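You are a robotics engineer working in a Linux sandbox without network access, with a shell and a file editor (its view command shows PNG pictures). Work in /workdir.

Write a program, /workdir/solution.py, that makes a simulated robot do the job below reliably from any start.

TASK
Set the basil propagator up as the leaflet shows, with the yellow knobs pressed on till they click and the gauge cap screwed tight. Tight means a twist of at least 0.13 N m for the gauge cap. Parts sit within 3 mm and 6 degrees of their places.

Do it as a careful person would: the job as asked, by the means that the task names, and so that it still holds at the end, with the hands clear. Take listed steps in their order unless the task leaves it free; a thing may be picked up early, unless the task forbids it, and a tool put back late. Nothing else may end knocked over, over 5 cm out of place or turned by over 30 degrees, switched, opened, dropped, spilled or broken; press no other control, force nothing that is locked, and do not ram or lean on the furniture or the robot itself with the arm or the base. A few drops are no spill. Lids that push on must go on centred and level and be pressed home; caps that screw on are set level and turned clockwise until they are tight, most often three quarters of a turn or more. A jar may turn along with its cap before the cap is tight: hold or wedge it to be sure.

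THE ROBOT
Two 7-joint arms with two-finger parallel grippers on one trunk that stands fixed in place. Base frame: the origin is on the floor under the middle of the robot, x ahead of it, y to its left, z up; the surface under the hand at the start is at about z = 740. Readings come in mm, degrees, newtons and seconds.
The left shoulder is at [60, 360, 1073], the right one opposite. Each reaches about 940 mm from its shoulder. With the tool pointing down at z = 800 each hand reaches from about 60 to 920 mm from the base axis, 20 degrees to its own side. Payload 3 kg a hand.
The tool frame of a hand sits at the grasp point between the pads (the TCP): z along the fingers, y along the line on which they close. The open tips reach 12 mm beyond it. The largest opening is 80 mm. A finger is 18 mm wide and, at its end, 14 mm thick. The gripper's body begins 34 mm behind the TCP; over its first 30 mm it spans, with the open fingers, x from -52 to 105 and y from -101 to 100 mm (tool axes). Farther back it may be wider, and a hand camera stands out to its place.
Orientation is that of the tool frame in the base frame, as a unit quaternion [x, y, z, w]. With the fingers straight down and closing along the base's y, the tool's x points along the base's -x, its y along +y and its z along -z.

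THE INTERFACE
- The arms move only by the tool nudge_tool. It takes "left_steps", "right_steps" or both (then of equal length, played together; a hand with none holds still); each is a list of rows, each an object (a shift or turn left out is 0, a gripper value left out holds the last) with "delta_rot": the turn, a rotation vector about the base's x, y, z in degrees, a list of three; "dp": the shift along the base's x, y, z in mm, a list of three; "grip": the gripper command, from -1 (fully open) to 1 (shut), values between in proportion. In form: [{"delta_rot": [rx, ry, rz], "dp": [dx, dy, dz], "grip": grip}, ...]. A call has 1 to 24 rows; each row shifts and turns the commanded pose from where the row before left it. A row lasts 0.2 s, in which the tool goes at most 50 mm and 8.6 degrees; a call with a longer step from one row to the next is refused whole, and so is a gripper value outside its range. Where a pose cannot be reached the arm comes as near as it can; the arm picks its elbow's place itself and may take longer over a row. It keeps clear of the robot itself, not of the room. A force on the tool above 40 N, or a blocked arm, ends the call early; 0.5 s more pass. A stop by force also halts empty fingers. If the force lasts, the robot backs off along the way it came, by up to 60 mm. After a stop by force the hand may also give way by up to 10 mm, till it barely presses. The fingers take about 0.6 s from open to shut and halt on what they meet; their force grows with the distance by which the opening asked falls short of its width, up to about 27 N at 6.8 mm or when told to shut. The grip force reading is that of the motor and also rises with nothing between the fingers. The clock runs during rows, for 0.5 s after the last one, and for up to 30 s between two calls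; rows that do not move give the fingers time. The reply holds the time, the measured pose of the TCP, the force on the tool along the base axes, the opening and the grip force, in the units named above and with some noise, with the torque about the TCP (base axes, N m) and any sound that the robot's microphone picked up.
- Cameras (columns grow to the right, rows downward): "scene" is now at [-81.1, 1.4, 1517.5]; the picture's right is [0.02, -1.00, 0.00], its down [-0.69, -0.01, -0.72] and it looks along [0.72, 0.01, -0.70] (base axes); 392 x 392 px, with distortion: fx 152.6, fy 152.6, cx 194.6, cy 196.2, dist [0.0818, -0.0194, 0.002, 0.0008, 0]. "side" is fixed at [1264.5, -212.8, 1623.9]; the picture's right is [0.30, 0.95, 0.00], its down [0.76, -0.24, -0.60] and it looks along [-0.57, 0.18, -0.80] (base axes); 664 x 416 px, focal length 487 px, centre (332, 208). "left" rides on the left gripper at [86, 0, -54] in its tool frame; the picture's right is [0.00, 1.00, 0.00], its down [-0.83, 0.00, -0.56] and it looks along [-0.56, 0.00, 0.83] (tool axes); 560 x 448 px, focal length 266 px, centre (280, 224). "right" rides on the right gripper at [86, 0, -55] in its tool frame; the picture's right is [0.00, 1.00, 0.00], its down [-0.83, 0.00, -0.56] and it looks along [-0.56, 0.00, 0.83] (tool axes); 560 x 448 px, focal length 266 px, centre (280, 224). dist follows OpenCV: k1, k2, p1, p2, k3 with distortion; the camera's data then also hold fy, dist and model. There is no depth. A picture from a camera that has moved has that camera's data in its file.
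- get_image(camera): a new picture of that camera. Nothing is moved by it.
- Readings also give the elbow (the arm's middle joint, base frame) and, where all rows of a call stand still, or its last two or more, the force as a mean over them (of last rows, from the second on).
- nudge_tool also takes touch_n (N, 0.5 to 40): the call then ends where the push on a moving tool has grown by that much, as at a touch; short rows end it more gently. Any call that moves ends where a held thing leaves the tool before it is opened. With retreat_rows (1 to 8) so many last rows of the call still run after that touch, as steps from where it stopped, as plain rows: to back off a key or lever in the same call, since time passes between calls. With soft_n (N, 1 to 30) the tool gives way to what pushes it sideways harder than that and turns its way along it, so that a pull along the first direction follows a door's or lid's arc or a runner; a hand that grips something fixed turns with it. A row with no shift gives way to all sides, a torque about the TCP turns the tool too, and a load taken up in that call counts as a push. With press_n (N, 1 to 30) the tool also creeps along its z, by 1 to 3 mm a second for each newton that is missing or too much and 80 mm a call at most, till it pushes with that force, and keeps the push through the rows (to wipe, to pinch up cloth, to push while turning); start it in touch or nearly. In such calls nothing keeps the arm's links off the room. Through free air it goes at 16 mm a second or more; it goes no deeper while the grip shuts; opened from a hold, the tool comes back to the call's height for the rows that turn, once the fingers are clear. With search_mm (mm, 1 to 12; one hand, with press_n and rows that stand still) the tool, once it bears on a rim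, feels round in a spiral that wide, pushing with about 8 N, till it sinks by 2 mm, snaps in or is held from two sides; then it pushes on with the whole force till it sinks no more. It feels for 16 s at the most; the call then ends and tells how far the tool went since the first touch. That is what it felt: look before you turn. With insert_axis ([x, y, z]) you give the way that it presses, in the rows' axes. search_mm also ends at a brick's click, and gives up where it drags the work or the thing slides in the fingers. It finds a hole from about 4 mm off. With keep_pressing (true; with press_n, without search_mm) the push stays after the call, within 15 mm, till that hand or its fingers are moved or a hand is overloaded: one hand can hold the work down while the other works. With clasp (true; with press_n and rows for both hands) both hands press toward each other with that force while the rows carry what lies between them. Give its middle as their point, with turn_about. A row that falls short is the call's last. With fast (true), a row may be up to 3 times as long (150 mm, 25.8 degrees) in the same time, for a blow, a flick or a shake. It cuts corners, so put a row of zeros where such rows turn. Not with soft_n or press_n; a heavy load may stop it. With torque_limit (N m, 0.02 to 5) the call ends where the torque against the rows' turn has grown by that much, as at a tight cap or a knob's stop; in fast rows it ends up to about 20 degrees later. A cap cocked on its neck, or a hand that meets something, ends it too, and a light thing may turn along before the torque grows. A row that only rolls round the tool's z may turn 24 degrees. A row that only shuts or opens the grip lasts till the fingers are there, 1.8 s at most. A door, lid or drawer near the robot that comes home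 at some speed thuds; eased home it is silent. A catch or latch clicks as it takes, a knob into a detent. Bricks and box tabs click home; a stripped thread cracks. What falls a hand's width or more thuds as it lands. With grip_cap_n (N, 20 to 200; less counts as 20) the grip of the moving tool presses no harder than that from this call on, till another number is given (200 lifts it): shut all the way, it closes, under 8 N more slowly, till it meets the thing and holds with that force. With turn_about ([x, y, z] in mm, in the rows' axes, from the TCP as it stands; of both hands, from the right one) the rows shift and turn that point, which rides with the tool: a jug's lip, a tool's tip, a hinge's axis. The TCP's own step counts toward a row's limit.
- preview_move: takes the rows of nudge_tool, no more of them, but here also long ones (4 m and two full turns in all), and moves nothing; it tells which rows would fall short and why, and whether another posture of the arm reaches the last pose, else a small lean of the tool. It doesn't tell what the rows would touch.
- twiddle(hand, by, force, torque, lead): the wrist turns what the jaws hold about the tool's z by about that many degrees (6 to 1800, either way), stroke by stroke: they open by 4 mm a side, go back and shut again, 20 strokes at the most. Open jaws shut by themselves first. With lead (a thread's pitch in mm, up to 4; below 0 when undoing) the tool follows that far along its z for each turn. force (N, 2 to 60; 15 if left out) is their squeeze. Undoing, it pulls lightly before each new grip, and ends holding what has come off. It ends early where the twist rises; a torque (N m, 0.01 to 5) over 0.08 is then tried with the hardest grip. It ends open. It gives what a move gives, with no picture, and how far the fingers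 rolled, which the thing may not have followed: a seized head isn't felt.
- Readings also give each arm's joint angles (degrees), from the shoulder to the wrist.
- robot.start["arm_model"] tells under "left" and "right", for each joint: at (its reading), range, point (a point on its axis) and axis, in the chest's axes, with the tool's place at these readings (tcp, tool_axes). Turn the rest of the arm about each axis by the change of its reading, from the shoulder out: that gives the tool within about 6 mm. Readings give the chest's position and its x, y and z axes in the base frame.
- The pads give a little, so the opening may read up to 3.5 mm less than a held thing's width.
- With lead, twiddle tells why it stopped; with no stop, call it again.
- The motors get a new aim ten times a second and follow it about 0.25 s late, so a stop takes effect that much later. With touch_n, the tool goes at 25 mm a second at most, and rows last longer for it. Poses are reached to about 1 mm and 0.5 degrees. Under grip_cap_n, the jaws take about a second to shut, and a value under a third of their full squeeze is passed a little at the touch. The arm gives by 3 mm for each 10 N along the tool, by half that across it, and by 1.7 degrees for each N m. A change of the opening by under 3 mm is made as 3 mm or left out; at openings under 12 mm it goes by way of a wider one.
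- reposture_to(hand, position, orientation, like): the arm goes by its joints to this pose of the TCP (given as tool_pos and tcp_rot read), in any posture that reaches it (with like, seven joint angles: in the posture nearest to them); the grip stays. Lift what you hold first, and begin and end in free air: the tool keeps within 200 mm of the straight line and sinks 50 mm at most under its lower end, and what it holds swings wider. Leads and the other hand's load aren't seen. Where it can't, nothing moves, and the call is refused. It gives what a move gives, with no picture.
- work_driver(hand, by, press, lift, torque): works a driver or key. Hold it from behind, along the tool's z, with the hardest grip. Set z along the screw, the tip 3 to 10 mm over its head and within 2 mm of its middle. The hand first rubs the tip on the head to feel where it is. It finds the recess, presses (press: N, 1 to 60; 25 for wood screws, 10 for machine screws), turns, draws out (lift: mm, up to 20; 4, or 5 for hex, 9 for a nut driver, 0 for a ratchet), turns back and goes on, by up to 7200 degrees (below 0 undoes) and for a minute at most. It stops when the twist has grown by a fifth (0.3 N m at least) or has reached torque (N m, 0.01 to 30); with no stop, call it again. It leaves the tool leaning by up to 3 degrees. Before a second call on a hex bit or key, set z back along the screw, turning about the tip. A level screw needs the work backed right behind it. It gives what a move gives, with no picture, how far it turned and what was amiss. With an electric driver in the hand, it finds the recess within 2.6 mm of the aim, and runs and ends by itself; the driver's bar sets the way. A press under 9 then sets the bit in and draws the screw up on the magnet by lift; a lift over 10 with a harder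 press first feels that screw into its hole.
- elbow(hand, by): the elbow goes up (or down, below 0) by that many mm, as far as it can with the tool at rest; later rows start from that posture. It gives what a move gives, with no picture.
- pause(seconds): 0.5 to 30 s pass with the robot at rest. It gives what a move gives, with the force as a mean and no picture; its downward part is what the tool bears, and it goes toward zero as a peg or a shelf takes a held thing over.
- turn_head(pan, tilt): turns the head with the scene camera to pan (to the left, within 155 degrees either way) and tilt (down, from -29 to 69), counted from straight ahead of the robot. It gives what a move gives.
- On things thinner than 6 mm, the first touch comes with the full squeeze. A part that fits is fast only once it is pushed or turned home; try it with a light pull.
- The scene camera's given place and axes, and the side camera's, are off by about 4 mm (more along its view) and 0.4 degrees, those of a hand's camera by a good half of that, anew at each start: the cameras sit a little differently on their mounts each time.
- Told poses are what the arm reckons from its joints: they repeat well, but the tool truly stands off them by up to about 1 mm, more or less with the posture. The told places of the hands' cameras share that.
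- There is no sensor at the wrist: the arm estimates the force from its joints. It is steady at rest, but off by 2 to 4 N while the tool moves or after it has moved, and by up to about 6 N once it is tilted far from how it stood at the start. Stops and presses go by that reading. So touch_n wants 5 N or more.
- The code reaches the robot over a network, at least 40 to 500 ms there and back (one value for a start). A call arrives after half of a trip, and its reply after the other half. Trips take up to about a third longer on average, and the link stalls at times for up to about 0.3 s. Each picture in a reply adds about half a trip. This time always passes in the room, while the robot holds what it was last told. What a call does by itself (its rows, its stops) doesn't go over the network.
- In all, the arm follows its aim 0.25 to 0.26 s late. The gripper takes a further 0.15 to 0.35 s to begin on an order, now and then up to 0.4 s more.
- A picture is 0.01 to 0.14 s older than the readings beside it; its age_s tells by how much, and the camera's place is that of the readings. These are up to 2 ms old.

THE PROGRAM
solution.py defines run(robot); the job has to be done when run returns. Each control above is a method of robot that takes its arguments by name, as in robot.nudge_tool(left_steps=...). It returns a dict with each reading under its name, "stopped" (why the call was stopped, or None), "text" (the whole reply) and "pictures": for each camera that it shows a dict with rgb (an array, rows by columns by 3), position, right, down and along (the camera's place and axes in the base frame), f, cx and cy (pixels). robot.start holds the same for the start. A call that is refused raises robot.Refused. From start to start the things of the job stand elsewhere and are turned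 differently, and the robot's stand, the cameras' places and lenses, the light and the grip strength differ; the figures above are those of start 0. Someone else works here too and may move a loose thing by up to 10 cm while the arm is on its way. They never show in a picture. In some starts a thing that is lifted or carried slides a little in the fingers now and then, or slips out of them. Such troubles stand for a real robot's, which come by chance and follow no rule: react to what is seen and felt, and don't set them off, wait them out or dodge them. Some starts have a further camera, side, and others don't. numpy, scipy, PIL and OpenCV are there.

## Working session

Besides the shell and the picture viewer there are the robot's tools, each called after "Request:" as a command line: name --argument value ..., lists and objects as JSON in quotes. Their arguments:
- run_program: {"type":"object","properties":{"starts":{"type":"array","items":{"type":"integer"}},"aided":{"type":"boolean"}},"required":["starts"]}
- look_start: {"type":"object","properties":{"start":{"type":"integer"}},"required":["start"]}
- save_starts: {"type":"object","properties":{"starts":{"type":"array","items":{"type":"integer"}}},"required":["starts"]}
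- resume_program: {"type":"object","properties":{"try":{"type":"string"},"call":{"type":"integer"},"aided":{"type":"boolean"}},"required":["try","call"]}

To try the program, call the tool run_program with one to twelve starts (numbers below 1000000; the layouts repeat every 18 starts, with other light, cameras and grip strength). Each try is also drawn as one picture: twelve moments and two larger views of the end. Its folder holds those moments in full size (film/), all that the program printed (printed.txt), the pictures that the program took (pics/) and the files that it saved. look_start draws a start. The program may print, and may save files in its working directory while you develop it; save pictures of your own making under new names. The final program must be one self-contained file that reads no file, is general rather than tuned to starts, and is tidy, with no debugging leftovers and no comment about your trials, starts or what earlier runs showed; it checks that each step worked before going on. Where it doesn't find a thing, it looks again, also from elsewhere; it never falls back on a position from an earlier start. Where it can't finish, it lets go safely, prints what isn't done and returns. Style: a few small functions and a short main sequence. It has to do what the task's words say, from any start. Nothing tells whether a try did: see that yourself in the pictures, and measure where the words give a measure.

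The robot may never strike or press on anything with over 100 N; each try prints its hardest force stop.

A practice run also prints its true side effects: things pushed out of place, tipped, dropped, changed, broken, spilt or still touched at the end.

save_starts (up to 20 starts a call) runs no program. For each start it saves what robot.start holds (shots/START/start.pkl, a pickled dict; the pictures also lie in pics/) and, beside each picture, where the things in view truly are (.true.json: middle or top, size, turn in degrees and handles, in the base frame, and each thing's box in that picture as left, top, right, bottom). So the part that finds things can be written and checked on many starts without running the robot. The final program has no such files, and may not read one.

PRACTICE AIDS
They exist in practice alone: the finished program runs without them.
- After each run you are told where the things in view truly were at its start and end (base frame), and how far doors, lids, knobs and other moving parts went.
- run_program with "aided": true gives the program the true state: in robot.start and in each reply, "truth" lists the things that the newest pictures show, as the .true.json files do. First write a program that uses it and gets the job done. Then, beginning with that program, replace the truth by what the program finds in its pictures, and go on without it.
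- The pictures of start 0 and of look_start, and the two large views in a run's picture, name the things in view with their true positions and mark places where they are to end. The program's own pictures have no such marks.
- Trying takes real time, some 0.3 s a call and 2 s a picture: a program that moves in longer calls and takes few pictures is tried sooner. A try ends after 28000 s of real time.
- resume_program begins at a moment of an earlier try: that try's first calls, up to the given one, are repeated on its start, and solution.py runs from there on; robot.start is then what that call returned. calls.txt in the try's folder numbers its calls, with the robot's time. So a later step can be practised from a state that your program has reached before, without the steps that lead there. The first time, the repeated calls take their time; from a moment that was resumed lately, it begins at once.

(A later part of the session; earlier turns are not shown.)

```bash
cd /workdir; cat src/a_head.py src/b_parts.py src/c_see.py
```

```text
"""Assemble the basil propagator in the order of its leaflet.

The right hand slides the tank to where both arms reach it. The left hand fits the deck, the
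four knobs, the float and the gauge cap; the right hand fits the pots, seedlings and domes.
Parts are found by fitting their outlines to the pictures of the hand cameras.
Units are mm, degrees and newtons. A pose is (x, y, z, yaw, tip about x, tip about y).
"""
from contextlib import suppress
from copy import copy
from dataclasses import dataclass, replace
from functools import cache
from itertools import product

import cv2
import numpy as np
from scipy.ndimage import gaussian_filter1d, map_coordinates
from scipy.spatial.transform import Rotation

TABLE, TRAY, RIM, DECK_TOP = 740.0, 744.0, 800.0, 805.0
UP = np.array([0.0, 0.0, 1.0])


class Trouble(Exception):
    """A step that could not be done."""


def require(condition, trouble):
    if not condition:
        raise Trouble(trouble)


def turn(x=0.0, y=0.0, z=0.0):
    return Rotation.from_rotvec([x, y, z], degrees=True).as_matrix()


def pose_at(x, y, z, yaw=0.0):
    return np.array([x, y, z, yaw, 0.0, 0.0])


def axes_of(pose):
    return turn(pose[4], pose[5]) @ turn(z=pose[3])


def pose_of(position, axes):
    tips = np.degrees([-axes[1, 2], axes[0, 2]])
    level = turn(*tips).T @ axes
    return np.r_[position, np.degrees(np.arctan2(level[1, 0], level[0, 0])), tips]


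def placed(points, pose):
    """Points of a part, given from the middle of its foot, in the base frame."""
    return np.asarray(points) @ axes_of(pose).T + pose[:3]


def apart(a, b):
    return float(np.hypot(a[0] - b[0], a[1] - b[1]))


def wrap(angle, period=360.0):
    return (angle + period / 2) % period - period / 2


# ---------------------------------------------------------------- the parts

COLOURS = {'light': (0.33, 0.33, 0.33), 'dim': (-0.33, -0.33, -0.33), 'black': (0.5, -0.2, -1.0),
           'yellow': (0.5, 0.3, -0.8), 'red': (1.0, -0.6, -0.4), 'green': (-1.0, 2.0, -1.0),
           'blue': (-1.0, 0.0, 1.0), 'brown': (1.0, -0.3, -1.2)}


def ring(radius, z, x=0.0, y=0.0):
    a = np.linspace(0, 2 * np.pi, 32, endpoint=False)
    return np.c_[x + radius * np.cos(a), y + radius * np.sin(a), np.full(32, z)]


def corners(x, y):
    return [(x, y), (x, -y), (-x, -y), (-x, y)]


def oblong(length, width, radius, z):
    return np.vstack([ring(radius, z, x, y) for x, y in corners(length / 2 - radius, width / 2 - radius)])


@dataclass
class Piece:
    """A convex piece of a part, spanned by level loops, or a hole that is seen through all its loops."""
    colour: str
    loops: list
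    hole: bool = False


@dataclass(eq=False)
class Part:
    name: str
    pieces: list
    columns: list       # (x, y, radius, height) of upright cylinders that enclose it
    grasp: float        # height of the fingertips over its foot when it is held
    width: float        # its width there
    round: bool = True


@dataclass(eq=False)
class Thing:
    part: Part
    pose: np.ndarray


STUDS, POT_HOLES = corners(103, 68), corners(53, 41)
TANK = Part('tank', [Piece('green', [oblong(228, 158, 14, 60), oblong(227, 157, 14, 4)])]
            + [Piece('green', [ring(3.2, 60, *s), ring(3.2, 73, *s), ring(2, 76, *s)]) for s in STUDS],
            [(x, y, 16, 65) for x in range(-100, 101, 25) for y in range(-66, 67, 22) if abs(x) > 90 or abs(y) > 60],
            0, 0, round=False)
TANK_WALL = (77.5, 0, 36)      # where the TCP holds the tank, from its middle
DECK = Part('deck', [Piece('light', [oblong(230, 160, 0.1, 5), oblong(230, 160, 0.1, 0)])]
            + [Piece('dim', [ring(22.5, 5, *h), ring(22.5, -0.7, *h)], True) for h in POT_HOLES]
            + [Piece('dim', [ring(4.2, 5, *s)], True) for s in STUDS],
            [(0, 0, 14.5, 28)], 8, 30, round=False)
STUD = Part('stud', [Piece('green', [ring(3.2, 0), ring(3.2, 8), ring(2, 11)])], [(0, 0, 3.2, 11)], 0, 0)
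KNOB = Part('knob', [Piece('yellow', [ring(9, 0), ring(9, 13.7), ring(8, 14.7)])], [(0, 0, 9, 15)], 3.5, 18)
FLOAT = Part('float', [Piece('red', [ring(6, 82.5), ring(6, 96), ring(5, 97.5)]), Piece('red', [ring(3, 30), ring(3, 82.5)]),
                       Piece('light', [ring(10, 0), ring(10, 25.5), ring(3, 30)])], [(0, 0, 10, 30), (0, 0, 6, 98)], 86.5, 12)
FLOAT_HEAD = Part('float', FLOAT.pieces[:1], FLOAT.columns, 0, 0)
TRAY_RIM = Part('tray', [Piece('dim', [oblong(320, 274, 14, 6), oblong(320, 274, 14, -2)])],
                [(x, y, 2, 8) for x in range(-162, 163, 6) for y in range(-138, 139, 6) if abs(x) > 160 or abs(y) > 136],
                0, 0, round=False)
HOLDER = Part('holder', [], [(0, 0, 20, 18)], 0, 0)
CAP = Part('gauge cap', [Piece('blue', [ring(19, 0), ring(19, 15)]), Piece('blue', [ring(12.9, 54.6), ring(12.9, 57)])],
           [(0, 0, 19, 15), (0, 0, 13, 58)], 35, 28)
POT = Part('pot', [Piece('black', [ring(25.1, 33.7), ring(25.1, 44), ring(24, 45)]), Piece('dim', [ring(19.7, 45)], True),
                   Piece('black', [ring(18.8, 0), ring(20, 33.7)])], [(0, 0, 25.5, 45)], 34.5, 51)
POT_RIM = Part('pot', POT.pieces[:2], POT.columns, 0, 0)
SEEDLING = Part('seedling', [Piece('brown', [ring(15.5, 2), ring(17.1, 50.3)])], [(0, 0, 17, 73)], 41, 34.2)
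DOME = Part('dome', [Piece('dim', [ring(7, 50), ring(7, 61), ring(6, 62)]),
                     Piece('light', [ring(29.5, 0), ring(29.5, 45), ring(27, 49)])], [(0, 0, 30, 52), (0, 0, 7, 64)], 53, 14)


def squashed(part, width):
    """The part as it looks when the fingers press it to a width along its y."""
    scale = [1, min(1.0, (width + 0.5) / part.width) if part is POT else 1, 1]
    return replace(part, pieces=[replace(piece, loops=[loop * scale for loop in piece.loops]) for piece in part.pieces])


# ---------------------------------------------------------------- seeing

# By how much a fit may change each value of a pose.
SHIFT, FLAT, FREE = [3, 3, 0, 0, 0, 0], [3, 3, 0, 1.5, 0, 0], [3, 3, 3, 1.5, 1.5, 1.5]


def finger_points(opening):
    """Convex pieces of the two fingers, in the tool frame."""
    levels = [(11, 10, -1.5, 15.5), (-10.5, 11, -1.5, 18), (-25, 12.5, 9, 27), (-40, 12.5, 9, 27)]
    return [np.array([(sx * x, side * (opening / 2 + y), z) for z, x, *ys in pair for y in ys for sx in (-1, 1)])
            for side in (-1, 1) for pair in zip(levels, levels[1:])]


class View:
    """A picture of a hand camera. `mount` is the camera's offset from its told place."""

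    def __init__(self, picture, tcp, axes, opening, mount):
        self.picture, self.mount = picture, mount
        rgb = picture['rgb'].astype(np.float32) + 8
        tint = rgb[::4, ::4].reshape(-1, 3) / rgb[::4, ::4].reshape(-1, 3).mean(1, keepdims=True)
        self.rgb = rgb / np.median(tint[np.ptp(tint, axis=1) <= np.quantile(np.ptp(tint, axis=1), 0.4)], axis=0)
        self.level = cv2.GaussianBlur(self.rgb.max(2), (0, 0), 3)
        u, _, vt = np.linalg.svd(np.array([picture[k] for k in ('right', 'down', 'along')]).T)
        self.axes = u @ vt
        self.clear = np.pad(np.ones(np.subtract(self.level.shape, 6), np.uint8), 3)
        self.cover([piece @ axes.T + tcp for piece in finger_points(opening)])

    def cover(self, bodies):
        hidden = np.zeros_like(self.clear)
        for body in bodies:
            cv2.fillConvexPoly(hidden, cv2.convexHull(self.project(body).round().astype(np.int32)), 1)
        self.clear = self.clear * (1 - cv2.dilate(hidden, np.ones((5, 5), np.uint8)))

    def without(self, things):
        """The same view, blind where these things stand."""
        view = copy(self)
        view.cover([placed(np.vstack([ring(radius + 1, 0, x, y), ring(radius + 1, height, x, y)]), thing.pose)
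                    for thing in things for x, y, radius, height in thing.part.columns])
        return view

    def project(self, points, mount=None):
        mount = self.mount if mount is None else mount
        p = self.picture
        q = ((points - p['position']) @ self.axes - mount[:3]) @ turn(*mount[3:])
        q = q[..., :2] / np.maximum(q[..., 2:], 5.0)
        return q * p['f'] + [p['cx'] - 0.5, p['cy'] - 0.5]

    def shade(self, colour):
        return self.rgb @ np.array(COLOURS[colour], np.float32)


def sample(image, pixels, order=1):
    return map_coordinates(image, [pixels[..., 1], pixels[..., 0]], order=order)


def contour(body, flat):
    """Evenly spaced points round the picture `flat` of a convex body, with their outward normals."""
    hull = cv2.convexHull(flat, returnPoints=False).ravel()
    sides = flat[np.roll(hull, -1)] - flat[hull]
    length = np.linalg.norm(sides, axis=1)
    along = np.linspace(0, length.sum(), int(np.clip(length.sum() / 2.5, 12, 240)), endpoint=False)
    k = np.minimum(np.searchsorted(np.cumsum(length), along, side='right'), len(hull) - 1)
    share = (along - np.cumsum(length)[k] + length[k]) / length[k]
    return (body[hull[k]] + share[:, None] * (body[np.roll(hull, -1)[k]] - body[hull[k]]),
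            np.c_[sides[k, 1], -sides[k, 0]] / length[k, None])


def outline(view, part, pose):
    """Yield each piece with the visible points of its contour and the normals that lead off its colour."""
    bodies = [(piece, body) for piece in part.pieces for body in (piece.loops if piece.hole else [np.vstack(piece.loops)])]
    flats = [view.project(placed(body, pose)).astype(np.float32) for _, body in bodies]
    for (piece, body), flat in zip(bodies, flats):
        points, normals = contour(body, flat)
        pixels = view.project(placed(points, pose))
        keep = sample(view.clear, pixels, 0) > 0
        for (other, _), cover in zip(bodies, flats):
            if cover is not flat and (other is piece and body is not piece.loops[0] or other.colour == piece.colour and not (other.hole or piece.hole)):
                cover = cv2.convexHull(cover)
                depth = np.array([cv2.pointPolygonTest(cover, tuple(map(float, p)), True) for p in pixels])
                keep &= depth > 0 if piece.hole else depth < -1
        yield piece, points[keep], normals[keep]


def find_edges(view, part, pose, reach):
    """Contour points, their normals, the nearby edges in the picture and how strong those are."""
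    steps = np.arange(-reach - 2, reach + 2.1, 0.5)
    found = []
    for piece, points, normals in outline(view, part, pose):
        pixels = view.project(placed(points, pose))
        profile = sample(view.shade(piece.colour), pixels[:, None] + steps[:, None] * normals[:, None])
        slope = -gaussian_filter1d(profile, 1.6, axis=1, order=1, mode='nearest')
        best = (slope * (1 - 0.3 * (steps / reach) ** 2))[:, 4:-4].argmax(1) + 4
        a, b, c = (slope[np.arange(len(best)), best + i] for i in (-1, 0, 1))
        offset = steps[best] + np.clip(0.25 * (a - c) / np.minimum(a - 2 * b + c, -1e-6), -0.5, 0.5)
        strength = 7 * b / sample(view.level, pixels)
        found.append((points, normals, pixels + offset[:, None] * normals, np.clip(strength / 0.15 - 0.3, 0, 1)))
    return [np.concatenate(column) for column in zip(*found)]


def fit(views, part, pose, slack, reach=6, mount_slack=np.zeros(6)):
    """Fit a pose, and the camera's mount if it has slack, to the edges in the pictures.

    `slack` is the expected error of each value; zero holds it fixed. A last value takes up the
    bleeding of edges. Returns the pose and the share of the outline that lies on an edge."""
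    start = np.r_[pose, views[0].mount, 0.0]
    slack = np.r_[slack, mount_slack, 0.3]
    free, values = np.flatnonzero(slack), start.copy()
    for span in (reach, reach, (reach + 2) / 2, 2, 2):
        edges = [find_edges(view, part, values[:6], span) for view in views]
        weight = np.concatenate([e[3] for e in edges])
        if len(weight) < 12:
            return pose, 0.0

        def misses(v):
            mount = v[6:12] if mount_slack.any() else None
            return np.concatenate([((view.project(placed(points, v[:6]), mount) - seen) * normals).sum(1)
                                   for view, (points, normals, seen, _) in zip(views, edges)]) + v[12]

        for _ in range(3):
            miss = misses(values)
            slopes = np.array([(misses(values + 0.01 * np.eye(13)[i]) - miss) / 0.01 for i in free]).T
            w = weight / (1 + (miss / (0.35 * span)) ** 2)
            prior = 1 / slack[free] ** 2
            values[free] -= np.linalg.solve((slopes.T * w) @ slopes + np.diag(prior),
                                            (slopes.T * w) @ miss + prior * (values - start)[free])
        if mount_slack.any():
            views[0].mount[:] = values[6:12]
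    return values[:6], float(np.mean(weight * (np.abs(misses(values)) < 1.0)))


def shows(view, part, pose):
    """Whether a picture shows the part at this very pose."""
    return fit([view], part, pose, [0.3, 0.3, 0, 0, 0, 0], 3)[1] > 0.35


def candidates(views, part, z, area, count):
    """The likeliest poses of an upright part in an area, by a filter matched to its loops."""
    cell = 2.0 if part.round else 3.0
    size = int(max(np.abs(np.vstack(part.pieces[0].loops)[:, :2]).max() * 1.3 + 8, 40) / cell)
    xs, ys = (np.arange(low - size * cell, high + size * cell, cell) for low, high in (area[:2], area[2:]))
    grid = np.stack(np.meshgrid(xs, ys, [0.0]), -1)[:, :, 0]
    yaws = [0] if part.round else range(0, 180, 5)
    score = np.zeros((len(yaws), len(ys), len(xs)), np.float32)
    for piece in part.pieces if part.round else part.pieces[:1]:
        for loop in piece.loops[:2]:
            plan = 0
            for view in views:
                pixels = view.project(grid + (z + loop[0, 2]) * UP).astype(np.float32)
                tone = view.shade(piece.colour) / cv2.blur(view.level, (41, 41))
                plan = plan + cv2.remap(tone, pixels, None, cv2.INTER_LINEAR, borderMode=cv2.BORDER_REPLICATE)
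            for i, yaw in enumerate(yaws):
                disc = np.zeros((2 * size + 1,) * 2, np.float32)
                shape = cv2.convexHull(np.int32(((loop @ turn(z=yaw).T)[:, :2] / cell + size) * 16))
                cv2.fillConvexPoly(disc, shape, 1.0, shift=4)
                kernel = cv2.GaussianBlur(disc, (0, 0), 0.7) - cv2.GaussianBlur(disc, (0, 0), 2.5)
                score[i] += cv2.filter2D(plan, -1, kernel / np.abs(kernel).sum())
    best = score.max(0)
    peaks = best >= cv2.dilate(best, np.ones((7, 7), np.uint8))
    peaks[:size] = peaks[-size:] = peaks[:, :size] = peaks[:, -size:] = False
    spots = sorted(zip(*np.nonzero(peaks)), key=lambda spot: -best[spot])[:count]
    return [pose_at(xs[c], ys[r], z, yaws[score[:, r, c].argmax()]) for r, c in spots]


def detect(views, part, z, area, count=1):
    """Up to `count` upright parts in an area (x from, x to, y from, y to), best match first."""
    slack = [5, 5, 0, 0 if part.round else 3, 0, 0]
    fits = [fit(views, part, pose, slack, 4 if part.round else 8) for pose in candidates(views, part, z, area, count + 4)]
    found = []
    for pose, match in sorted(fits, key=lambda f: -f[1]):
        if all(apart(pose, other[0]) > 15 for other in found):
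            found.append((pose, match))
    return found
```

```bash
cd /workdir; cat src/d_hand.py
```

```text
# ---------------------------------------------------------------- the hands

FINGERS_DOWN = np.diag([-1.0, 1.0, -1.0])
CAMERA = np.array([86.0, 0.0, -54.0])
TRAVEL = 910.0      # height of the TCP at which the empty hand clears everything
SLIP = 'left the tool'
LEAFLET = 925.0     # from here on the table is left to the leaflet, which leans back


def tool_axes(yaw, lean):
    """The fingers point down, leant by `lean` toward the heading `yaw`; the camera trails."""
    return turn(z=yaw) @ turn(y=-lean) @ FINGERS_DOWN


class Hand:
    """One arm with its gripper and camera."""

    def __init__(self, robot, side):
        self.robot, self.side, self.reading = robot, side, robot.start
        self.sign = 1 if side == 'left' else -1
        self.shoulder = np.add(robot.start['chest position'], robot.start['arm_model'][side]['point'][0])
        self.mount, self.load, self.sounds = np.zeros(6), None, ''
        self.yaw, self.lean = self.bearing()

    def read(self, name):
        return self.reading[f'{self.side}_{name}']

    @property
    def tcp(self):
        return np.array(self.read('tool_pos'))

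    @property
    def axes(self):
        return Rotation.from_quat(self.read('tcp_rot')).as_matrix()

    @property
    def opening(self):
        return self.read('gripper_width')

    def heading(self, point):
        return float(np.degrees(np.arctan2(point[1] - self.shoulder[1], point[0] - self.shoulder[0])))

    def bearing(self, axes=None):
        """The heading of the tool, counted within the wrist's range, and its lean."""
        axes = self.axes if axes is None else axes
        middle = self.heading(self.tcp) - 50 * self.sign
        yaw = np.degrees(np.arctan2(-axes[0, 1], axes[1, 1]))
        return middle + wrap(yaw - middle), np.degrees(np.arcsin(-axes[2, 0]))

    def spare_reach(self, point, axes):
        """By how much the arm could stretch further at this pose of the tool."""
        arm = point - 207 * axes[:, 2] - self.shoulder
        along = arm @ axes[:, 2]
        return 712 - np.hypot(along, np.sqrt(arm @ arm - along ** 2) - 88)

    def within_reach(self, point, axes, margin=-4):
        return point + turn(z=self.heading(point))[:, 0] * min(0.0, self.spare_reach(point, axes) - margin)

    def yaws(self, point, step=10):
        """Headings of the tool that the wrist allows at a point."""
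        return self.heading(point) + self.sign * np.arange(-190, 91, step)

    def note(self, reading):
        """Keep a reading and its sounds; returns why the arm stopped, if it did."""
        self.reading = reading
        self.sounds += ' '.join(line for line in reading['text'].splitlines() if 'heard' in line)
        if self.load and (self.opening < 2 or SLIP in (reading['stopped'] or '')):
            self.check_load()
        return reading['stopped']

    def run(self, rows, **options):
        for first in range(0, len(rows), 24):
            stopped = self.note(self.robot.nudge_tool(**{f'{self.side}_steps': rows[first:first + 24]}, **options))
            if stopped:
                return stopped
        return None

    def follow(self, path, **options):
        """Go through a list of (TCP, axes)."""
        path = [(self.tcp, self.axes)] + path
        return self.run([{'dp': (b - a).tolist(), 'delta_rot': Rotation.from_matrix(s @ r.T).as_rotvec(degrees=True).tolist()}
                         for (a, r), (b, s) in zip(path, path[1:])], **options)

    def move(self, goal, yaw=None, lean=None, step=40.0, **options):
        """Go straight to a pose, easing in and out; the way bends inward where the arm is too short."""
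        start = np.r_[self.tcp, self.bearing()]
        end = np.r_[goal, self.yaw if yaw is None else yaw, self.lean if lean is None else lean]
        count = int(1.6 * max(np.linalg.norm((end - start)[:3]) / step, np.linalg.norm((end - start)[3:]) / 7.5)) + 1
        path = []
        for share in (1 - np.cos(np.pi * np.arange(1, count + 1) / count)) / 2:
            way = start + share * (end - start)
            axes = tool_axes(*way[3:])
            path.append((self.within_reach(way[:3], axes), axes))
        self.yaw, self.lean = end[3:]
        stopped = self.follow(path, **options)
        return self.move(goal, step=step, **options) if stopped and SLIP in stopped else stopped

    def go(self, goal, yaw=None, lean=None, step=40.0):
        """Move through free air."""
        stopped = self.move(goal, yaw, lean, step)
        if not stopped and np.linalg.norm(self.tcp - goal) > 3:
            stopped = self.move(goal, step=step)
        require(not stopped, f'the {self.side} hand was stopped: {stopped}')

    def travel(self, goal, yaw=None, lean=None, height=TRAVEL):
        """Go up to a height, across and down."""
        if self.tcp[2] < height - 5:
            self.go(np.r_[self.tcp[:2], height])
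        self.go(np.r_[goal[:2], max(height, goal[2])], yaw, lean)
        if goal[2] < height - 1:
            self.go(goal)

    def settle(self, goal, within=0.55):
        """Correct the play of the joints."""
        self.go(goal, step=10)
        for _ in range(4):
            if apart(self.tcp, goal) > within:
                self.run([{'dp': (0.7 * (goal - self.tcp)).tolist()}])

    def lower(self, goal, step=4.0):
        """Go down to a point or a touch; returns the height left."""
        self.move(goal, step=step, touch_n=6)
        return self.tcp[2] - goal[2]

    def press(self, force, rows, **options):
        """Push straight down while the rows are played."""
        return self.run(rows, press_n=force, insert_axis=[0, 0, -1], **options)

    def heard(self, *sounds):
        return any(sound in self.sounds for sound in sounds)

    def open_to(self, width):
        self.run([{'grip': float(np.clip(1 - width / 40, -1, 1))}])

    def hold(self, part, pose):
        """Note how a part lies in the fingers."""
        self.load = part, (pose[:3] - self.tcp) @ self.axes, self.axes.T @ axes_of(pose)

    @property
    def held(self):
        part, offset, axes = self.load
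        return Thing(part, pose_of(self.tcp + self.axes @ offset, self.axes @ axes))

    def tool_for(self, pose):
        """The TCP, heading and lean that bring the held part to a pose."""
        yaw, lean = self.bearing(axes_of(pose) @ self.load[2].T)
        return pose[:3] - tool_axes(yaw, lean) @ self.load[1], yaw, lean

    def check_load(self):
        """Look whether the part is still in the fingers and how far it has slid; returns the view."""
        thing, self.load = self.held, None
        require(self.opening > 2, f'the {thing.part.name} is not in the fingers')
        view, shape = self.look(), squashed(thing.part, self.opening)
        slack = [0.5, 0.5, 2, 0, 2, 2] if shape.round else FREE
        fits = [fit([view], shape, thing.pose - pose_at(0, 0, slide), slack) for slide in (-5, 0, 4, 8, 12)]
        pose, match = max(fits, key=lambda f: f[1] - 0.015 * abs(f[0][2] - thing.pose[2]))
        log('in hand', (pose[:3] - thing.pose[:3]) @ self.axes, (pose - thing.pose)[4:], round(match, 2))
        require(match > 0.35, f'the {thing.part.name} is not in the fingers')
        self.hold(thing.part, pose if np.linalg.norm(pose[:3] - thing.pose[:3]) > 2.5 or not thing.part.round else thing.pose)
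        return view

    def look(self):
        self.note(self.robot.pause(seconds=0.6))
        picture = self.robot.get_image(camera=self.side)['pictures'][self.side]
        return View(picture, self.tcp, self.axes, self.opening, self.mount)

    def look_from(self, camera, yaw=0.0, lean=0.0):
        self.travel(np.asarray(camera) - tool_axes(yaw, lean) @ CAMERA, yaw, lean)
        return self.look()

    def retire(self):
        self.travel(np.array([470.0, 420.0 * self.sign, 980.0]), 0.0, 0.0)


# ---------------------------------------------------------------- room for the hand

def hand_boxes(opening):
    """Boxes (lower and upper corner) that enclose the hand, in the tool frame."""
    half = opening / 2
    return np.array([
        [(-9.5, -half - 15, -10), (9.5, half + 15, 12)], [(-11, -half - 21, -18), (11, half + 21, -10)],
        [(-11, -half - 26, -35), (11, half + 26, -18)], [(-22, -103, -60), (22, 103, -34)],
        [(-28, -103, -120), (28, 103, -60)], [(-45, -45, -260), (45, 45, -95)],
        [(-53, -18, -90), (-20, 18, -46)], [(72, -15, -88), (107, 15, -51)], [(20, -9, -102), (90, 9, -70)]])


@cache
def hull_points(part):
    """Points on the columns that enclose a part."""
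    return np.vstack([ring(r, z, x, y)[::2] for x, y, radius, top in part.columns
                      for r, z in [(radius / 3, top)] + [(radius, z) for z in np.arange(top, 0, -6)]])


def obstacle_points(things, near, within=170):
    points = np.vstack([np.zeros((0, 3))] + [placed(hull_points(thing.part), thing.pose) for thing in things])
    return points[np.linalg.norm(points[:, :2] - near[:2], axis=1) < within]


def clearance(tcp, axes, opening, points, floor):
    """The least gap between the hand and the points, the leaflet or, for all but the fingers, the floor."""
    boxes = hand_boxes(opening)
    local = ((points - tcp) @ axes)[:, None]
    gaps = np.linalg.norm(np.maximum(np.maximum(boxes[:, 0] - local, local - boxes[:, 1]), 0), axis=2)
    walls = [(UP, floor), (np.array([-0.96, 0, 0.28]), 0.28 * TABLE - 0.96 * LEAFLET)]
    return min(gaps.min(initial=50.0), *(tcp @ normal + (boxes[3:] * (normal @ axes)).min(1).sum(1).min() - level
                                         for normal, level in walls))


def grasp_point(part, pose, lean):
    """Where the TCP goes, so that the lowest corners of the pads are at the part's grasp height."""
    return pose[:3] + (part.grasp + 12 * np.cos(np.radians(lean)) + 9 * abs(np.sin(np.radians(lean)))) * UP


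def best_yaw(hand, part, pose, lean, things):
    """The heading with the most room round a part that stands at `pose`, as (merit, gap, yaw).

    The tray's rim counts for less, since it only makes the grip shallow."""
    things = [t for t in things if not (t.part is POT and apart(t.pose, pose) < 5 or t.part is TANK and pose[2] > RIM - 40)]
    hard, soft = (obstacle_points([t for t in things if (t.part is TRAY_RIM) == rim], pose) for rim in (False, True))
    floor = TRAY + 8 if pose[2] < 760 else DECK_TOP
    options = [(-99.0, -99.0, 0.0)]
    for yaw in hand.yaws(pose):
        tcp, axes = grasp_point(part, pose, lean), tool_axes(yaw, lean)
        if hand.spare_reach(tcp, axes) > 0:
            gap = clearance(tcp, axes, part.width + 9, hard, floor)
            room = min(gap, 4 + clearance(tcp, axes, part.width + 9, soft, floor))
            options.append((min(room, 7) + 0.15 * min(room, 14) - abs(yaw - hand.heading(pose)) / 60, gap, yaw))
    return max(options)


@dataclass(order=True)
class Plan:
    merit: float
    gap: float
    lean: float
    pick_yaw: float
    place_yaw: float


def plan_transfer(hand, part, source, target, things):
    """The most upright way to take a part from `source` to `target` with room for the hand."""
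    plans = []
    for lean in (0, 6, -6, 12, -12, 18, -18, 23, 28):
        pick, place = (best_yaw(hand, part, pose, lean, things) for pose in (source, target))
        merit = min(pick[0], place[0]) + 0.3 * (pick[0] + place[0]) - abs(lean) / 6
        plans.append(Plan(merit, min(pick[1], place[1]), lean, pick[2], place[2]))
    return max(plans)
```

```bash
cd /workdir; cat src/e_job.py
```

```text
# ---------------------------------------------------------------- keeping track of the parts

LOOKOUTS = {'left': [(480, 230, 1040), (660, 300, 980)], 'right': [(480, -250, 1040), (560, -380, 1000)]}
STOCK_AREA = {'left': (540, 960, 80, 480), 'right': (520, 940, -600, -100)}
STOCK = {'left': (KNOB, FLOAT, CAP), 'right': (POT, SEEDLING, DOME)}
SEATS = {KNOB: [(*s, 5) for s in STUDS], FLOAT: [(0, 0, -56)], CAP: [(0, 0, 22)], POT: [(*h, -28) for h in POT_HOLES],
         SEEDLING: [(*h, -23) for h in POT_HOLES], DOME: [(*h, 6) for h in POT_HOLES]}
ENTRY = {KNOB: 11, FLOAT: 85, CAP: 19, POT: 33, SEEDLING: 40, DOME: 43}     # height over the seat where it may first touch


class Job:
    """The hands, the loose things, the deck on its tank and the parts fitted to it."""

    def __init__(self, robot):
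        self.left, self.right = Hand(robot, 'left'), Hand(robot, 'right')
        self.loose, self.fixed, self.fitted = [], [], []
        self.spots = {'left': [], 'right': []}
        self.tray = self.deck = None

    def seat(self, offset):
        return pose_at(*placed(offset, self.deck))

    def on_deck(self):
        return [Thing(part, self.seat(offset)) for part, offset in self.fitted]

    def missing(self, part):
        return [offset for offset in SEATS[part] if (part, offset) not in self.fitted]

    def obstacles(self, *but):
        assembly = [] if self.deck is None else [Thing(TANK, self.deck - pose_at(0, 0, 60)), Thing(DECK, self.deck)]
        return [t for t in self.loose + self.fixed + [Thing(TRAY_RIM, self.tray)] + assembly + self.on_deck() if t not in but]


def survey(hand):
    return [hand.look_from(point, 0, 10) for point in LOOKOUTS[hand.side]]


def take_stock(job, hand, views):
    """Find the parts on this hand's side that are still to be fitted."""
    parts, views = STOCK[hand.side], [view.without(job.on_deck()) for view in views]
    job.loose = [t for t in job.loose if t.part not in parts]
    found = [(match, Thing(part, pose)) for part in parts if job.missing(part)
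             for pose, match in detect(views, part, TRAY, STOCK_AREA[hand.side], len(job.missing(part)))]
    for match, thing in sorted(found, key=lambda f: -f[0]):
        wanted = len(job.missing(thing.part)) - sum(t.part is thing.part for t in job.loose)
        if wanted and match > 0.35 and all(apart(t.pose, thing.pose) > 17 for t in job.loose):
            thing.pose = fit(views, thing.part, thing.pose, [3, 3, 2, 0, 0, 0], 3)[0]
            job.loose.append(thing)
    if hand is job.left:
        job.tray = fit(views, TRAY_RIM, job.tray, [10, 10, 0, 3, 0, 0], 12)[0]
        job.spots['left'] = [pose_at(*placed((x, y, 0), job.tray)) for x in (-100, -30) for y in (-30, 30, 90)]


def circle_over(hand, pose, height, yaws):
    views = []
    for yaw in yaws:
        hand.travel(pose[:3] + height * UP, hand.sign * yaw, 0.0, height=max(TRAVEL, pose[2] + height))
        views.append(hand.look())
    return views


def calibrate(hand, deck, things=()):
    """Find how the hand's camera sits on its mount, from three sides of the deck; returns the deck's pose."""
    views = [view.without(things) for view in circle_over(hand, deck, 125, (60, -10, -80))]
    for reach in (10, 3):
        deck, _ = fit(views, DECK, deck, [8, 8, 0, 3, 0, 0], reach, mount_slack=np.array([3, 3, 3, 0.3, 0.3, 0.3]))
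    if not all(shows(view, DECK, deck) for view in views):
        hand.mount[:] = 0
        raise Trouble('the deck is not where it was seen')
    return deck


def follow_deck(job, views):
    """Bring the deck's pose up to date, since the tank slides easily."""
    pose, match = fit([view.without(job.on_deck()) for view in views], DECK, job.deck, FLAT, 10)
    require(match > 0.4, 'the propagator is not where it was seen')
    job.deck = pose


# ---------------------------------------------------------------- moving a part

def sight(hand, thing, yaw, lean):
    """Locate a part exactly, from two sides; ends right above it and returns the height of its top."""
    part, gone = thing.part, f'the {thing.part.name} is not where it was seen'
    side = min((yaw - 90, yaw + 90), key=lambda y: abs(y - hand.heading(thing.pose) + 50 * hand.sign))
    top = thing.pose[2] + max(column[3] for column in part.columns)
    hand.travel(hand.within_reach(np.r_[thing.pose[:2], max(TRAVEL, top + 45)], FINGERS_DOWN, 10), side, 0.0)
    views = [hand.look()]
    pose, match = fit(views, part, thing.pose, SHIFT)
    require(match > 0.3, gone)
    hand.travel(np.r_[pose[:2], top + 45], yaw, lean)
    views.append(hand.look())
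    thing.pose, _ = fit(views, part, pose, [3, 3, 3, 0, 0, 0])
    require(shows(views[1], part, thing.pose), gone)
    return top


def grip(hand, part, pose, width=0.0):
    """Close the fingers on a part; they must hold it and nothing else."""
    hand.open_to(width)
    log('held', hand.opening, hand.read('grip_force'))
    require(2 < hand.opening < part.width + 0.8, f'the fingers did not close on the {part.name}')
    across = hand.axes[:, 1]
    hand.hold(part, np.r_[pose[:3] + across * ((hand.tcp - pose[:3]) @ across), pose[3:]])


def pinch(hand, part, pose):
    """Close on a soft part by about a millimetre, beyond which the jaws press hard; try the hold with a small lift."""
    point = hand.tcp
    for dent, squeeze in product((0, 0.7, 1.4, 2.1), (0.9, 1.0, 0.8, 1.1)):
        grip(hand, part, pose, part.width - dent - squeeze)
        hand.run([{}] * 5)
        log('pinch', dent, squeeze, hand.opening)
        if 0.7 < part.width - dent - hand.opening < 1.8:
            hand.go(point + 10 * UP)
            hand.check_load()
            if hand.held.pose[2] > pose[2] + 5:
                return
        hand.load = None
        hand.open_to(part.width + 9)
        hand.go(point)
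    raise Trouble(f'the {part.name} does not stay in the fingers')


def pick(job, hand, thing, plan):
    """Take a part, next to the tray's rim by its top alone; returns whether the grip is a full one."""
    part, yaw, lean = thing.part, plan.pick_yaw, plan.lean
    hand.open_to(part.width + 9)
    top = sight(hand, thing, yaw, lean)
    point, rim = grasp_point(part, thing.pose, lean), obstacle_points([Thing(TRAY_RIM, job.tray)], thing.pose)
    cramped = thing.pose[2] > TRAY - 2 and clearance(point, tool_axes(yaw, lean), part.width + 9, rim, 0) < 2
    hand.settle(np.r_[point[:2], top + 20])
    if hand.lower(point + 5.5 * cramped * UP, 8) > 2:
        hand.run([{'dp': [0, 0, 0.7]}])
    log('cramped', cramped, 'short', hand.tcp[2] - point[2])
    full, pose = hand.tcp[2] - point[2] < 3.5, pose_at(*thing.pose[:3], yaw)
    if part is SEEDLING:
        pinch(hand, part, pose)
    else:
        grip(hand, part, pose, part.width - 6 if part is POT else 0)
    job.loose.remove(thing)
    if hand is job.right and thing.pose[2] < TRAY + 5:
        job.spots['right'].append(pose_at(*thing.pose[:2], TRAY))
    return full


def carry(job, hand, foot, yaw):
    """Take the held part over everything on the way and bring its foot to a point."""
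    top = max(obstacle_points(job.obstacles(), spot, 115)[:, 2].max(initial=TRAY) for spot in np.linspace(hand.tcp, foot, 12))
    point = foot - tool_axes(yaw, hand.lean) @ hand.load[1]
    hand.travel(point, yaw, height=point[2] + max(top + 25 - foot[2], 0))


def let_go(hand):
    """Open the fingers a little and lift them clear."""
    hand.load = None
    hand.open_to(hand.opening + 11)
    hand.go(np.r_[hand.tcp[:2], max(TRAVEL, hand.tcp[2] + 30)], step=20)


def free_spot(job, hand):
    """The place on a tray with the most room to stand a part on."""
    things = [t for t in job.obstacles() if t.part is not TRAY_RIM]
    return max(job.spots[hand.side], key=lambda spot: -apart(spot, hand.shoulder) / 2
               + np.linalg.norm(obstacle_points(things, spot)[:, :2] - spot[:2], axis=1).min(initial=130))


def set_deck(hand, goal):
    """Carry the held deck to a pose, level it, lower it and let go."""
    goal = min(goal, goal + pose_at(0, 0, 0, 180), key=lambda pose: abs(hand.tool_for(pose)[1] - hand.heading(pose) + 20))
    point, yaw, lean = hand.tool_for(goal)
    hand.travel(point + 38 * UP, yaw, lean, height=max(880, hand.tcp[2] + 60))
    hand.check_load()
    point, yaw, lean = hand.tool_for(goal)
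    hand.go(point + 25 * UP, yaw, lean)
    hand.settle(point + 19 * UP)
    log('deck short', hand.lower(point - 2 * UP) - 2)
    let_go(hand)


def put_down(job, hand):
    """Stand the held part on its tray."""
    if hand.held.part is DECK:
        return set_deck(hand, pose_at(*placed((-58, 0, 0), job.tray), job.tray[3] + 90))
    part, spot = hand.held.part, free_spot(job, hand)
    carry(job, hand, spot[:3] + 25 * UP, best_yaw(hand, part, spot, hand.lean, job.obstacles())[2])
    hand.check_load()
    hand.lower(hand.tcp - (hand.held.pose[2] - TRAY + 0.5) * UP)
    job.loose.append(Thing(part, pose_at(*hand.held.pose[:2], TRAY)))
    let_go(hand)


def free_hand(job, hand):
    with suppress(Trouble):
        if hand.load:
            put_down(job, hand)
    let_go(hand)


def attempt(step, job, hand, *args):
    """Try a step; where it fails, put down what the hand holds, lift the hand clear and return None."""
    try:
        return step(job, hand, *args)
    except Trouble as trouble:
        print(f'Trouble: {trouble}.')
        log('TROUBLE', trouble, hand.reading['clock'])
        free_hand(job, hand)
        return None


def fetch(job, hand, part, seat):
    """Take the handiest loose part of a kind; returns the heading with which to fit it.

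    A tall part in the way is put aside; one that gives only a shallow grip is put down and taken anew."""
    for _ in range(5):
        plans = {t: plan_transfer(hand, part, t.pose, seat, job.obstacles(t)) for t in job.loose if t.part is part}
        require(plans, f'no {part.name} is to be found')
        thing = max(plans, key=lambda t: (t.pose[2] > TRAY + 15, plans[t]))
        plan = plans[thing]
        tall = sorted((t for t in job.loose if t.part in (FLOAT, CAP) and t is not thing), key=lambda t: apart(t.pose, thing.pose))
        if (plan.gap < 4 or plan.lean > 18) and plan_transfer(hand, part, thing.pose, seat, job.obstacles(thing, *tall)).merit > plan.merit + 2:
            thing = tall[0]
            plan = plan_transfer(hand, thing.part, thing.pose, free_spot(job, hand), job.obstacles(thing))
        log('FETCH', thing.part.name, np.array([plan.lean, plan.pick_yaw, plan.place_yaw, plan.gap]), thing.pose[:3])
        require(plan.gap > -3, f'the {thing.part.name} cannot be reached')
        if pick(job, hand, thing, plan) and thing.part is part:
            return plan.place_yaw
        put_down(job, hand)
    raise Trouble(f'the {part.name} gives no good grip')


# ---------------------------------------------------------------- fitting a part to the deck

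def line_up(job, hand, offset):
    """Look at the held part and its seat from two heights; returns where its foot is to go."""
    part, views = hand.held.part, []
    for height in (50, 15):
        hand.go(job.seat(offset)[:3] + (ENTRY[part] + height) * UP - hand.axes @ hand.load[1], step=20)
        views.append(hand.check_load().without([hand.held]))
    follow_deck(job, views)
    seat = job.seat(offset)
    if part is KNOB:
        seat, _ = fit(views, STUD, seat, [1, 1, 0, 0, 0, 0], 4)
    elif part in (SEEDLING, DOME):
        pot, _ = fit(views, POT_RIM, job.seat((*offset[:2], -28)), [1, 1, 1, 0, 0, 0], 4)
        seat[:2] = (seat[:2] + pot[:2]) / 2
    return seat[:3]


def insert(job, hand, offset):
    """Lower the held part to its seat; where it stands up on an edge, try again a little to the side."""
    part = hand.held.part
    for aside in (0, 0, 1.5, -1.5, 3, -3):
        goal = line_up(job, hand, offset) - hand.axes @ hand.load[1] + aside * turn(z=hand.yaw)[:, 0]
        hand.settle(goal + (ENTRY[part] + 3) * UP)
        short = hand.lower(goal - 2 * UP * (part in (KNOB, CAP)))
        log('short', hand.tcp - goal)
        if short < (7 if part in (KNOB, CAP) else 4):
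            return
    raise Trouble(f'the {part.name} does not go into its place')


def bring(job, hand, part, offset):
    yaw = fetch(job, hand, part, job.seat(offset))
    carry(job, hand, job.seat(offset)[:3] + (ENTRY[part] + 50) * UP, yaw)
    insert(job, hand, offset)
    if part is KNOB:
        for force in (15, 22, 30):
            if not hand.heard('snap', 'click'):
                hand.press(force, [{}] * 8)
        hand.press(4, [{}] * 6)
    let_go(hand)


def at_deck(step, job, hand, *args):
    """Do a step at the propagator; where it fails, look for the propagator from farther off and do it again."""
    try:
        return step(job, hand, *args)
    except Trouble as trouble:
        print(f'Trouble: {trouble}.')
        log('TROUBLE', trouble, hand.reading['clock'])
    let_go(hand)
    x, y, _, yaw = job.deck[:4]
    pose = detect([hand.look_from((x - 130, y, 1060))], DECK, RIM, (x - 130, x + 130, y - 130, y + 130))[0][0]
    job.deck = pose_at(*pose[:3], yaw + wrap(pose[3] - yaw, 180))
    return step(job, hand, *args)


def view_seat(job, hand, part, offset):
    hand.travel(np.r_[job.seat(offset)[:2], TRAVEL])
    view = hand.look()
    follow_deck(job, [view.without([Thing(part, job.seat(offset))])])
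    return view


def seated(job, hand, part, offset):
    """The pose of the part that stands at or next to a seat, if there is one."""
    view = at_deck(view_seat, job, hand, part, offset)
    seat = job.seat(offset)
    if part is SEEDLING:
        leaves = view.project(placed(np.vstack([ring(r, z) for r in (5, 10) for z in (62, 67)]), seat))
        return seat if np.mean(sample(view.shade('green') / view.level, leaves) > 0.2) > 0.3 else None
    pose, match = fit([view], {POT: POT_RIM, FLOAT: FLOAT_HEAD}.get(part, part), seat, SHIFT, 8)
    return pose if match > (0.7 if part is POT else 0.45) else None


def press_home(job, hand, offset):
    """Push on the top of a knob that has not clicked yet."""
    for _ in range(3):
        if not hand.heard('snap', 'click'):
            log('push on top')
            hand.open_to(0)
            follow_deck(job, [hand.look()])
            top = job.seat(offset)[:3] + 15 * UP - hand.axes @ [9 * np.sign(hand.lean), 0, 12]
            hand.settle(top + 12 * UP)
            hand.move(top - 16 * UP, step=2, touch_n=36)
            let_go(hand)
    require(hand.heard('snap', 'click'), 'a knob does not click')


def grip_cap(job, hand, depth):
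    """Put the open, upright hand round the cap that stands on the neck."""
    hand.open_to(CAP.width + 12)
    hand.go(np.r_[job.deck[:2], hand.tcp[2]], hand.heading(job.deck) + 30, 0.0)
    follow_deck(job, [hand.look().without([Thing(CAP, job.seat(SEATS[CAP][0]))])])
    hand.settle(grasp_point(CAP, job.seat(SEATS[CAP][0]), 0.0) - depth * UP)


def screw_tight(job, hand, offset):
    """Run the cap down its thread, then tighten it while pressing on it, so that the tank cannot turn along."""
    grip_cap(job, hand, 0)
    hand.note(hand.robot.twiddle(hand=hand.side, by=1080, force=15, torque=0.08, lead=3))
    log(hand.reading['text'].split('tilt')[-1][15:].replace('\n', '|'))
    stops = []
    while stops[-2:] != [True, True]:
        require(len(stops) < 12, 'the gauge cap does not get tight')
        grip_cap(job, hand, 6)
        hand.open_to(0)
        hand.press(14, [{}] * 5, keep_pressing=True)
        stops.append('torque' in (hand.press(14, [{'delta_rot': [0, 0, -1.5]}] * 24, torque_limit=0.35) or ''))
        log('twist', stops[-1], hand.bearing()[0] - hand.yaw)
    let_go(hand)
    pose, match = fit([hand.look()], CAP, job.seat(offset) - pose_at(0, 0, 4), [0.5, 0.5, 4, 0, 0, 0])
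    require(match > 0.45 and pose[2] < job.seat(offset)[2] - 2, 'the gauge cap has not gone down its thread')


def install(job, hand, part, offset):
    """Bring a part to its seat, till it is seen to stand there, and fasten it."""
    log('INSTALL', part.name, offset)
    hand.sounds = ''
    for _ in range(6):
        attempt(bring, job, hand, part, offset)
        pose = seated(job, hand, part, offset)
        if pose is not None and apart(pose, job.seat(offset)) < (2.6 if part in (POT, DOME) else 5):
            break
        log('NOT SEATED', pose)
        take_stock(job, hand, survey(hand))
        job.loose += [] if pose is None else [Thing(part, pose)]
    else:
        raise Trouble(f'the {part.name} could not be brought to its place')
    if part in (KNOB, CAP):
        at_deck(press_home if part is KNOB else screw_tight, job, hand, offset)
    job.fitted.append((part, offset))
```

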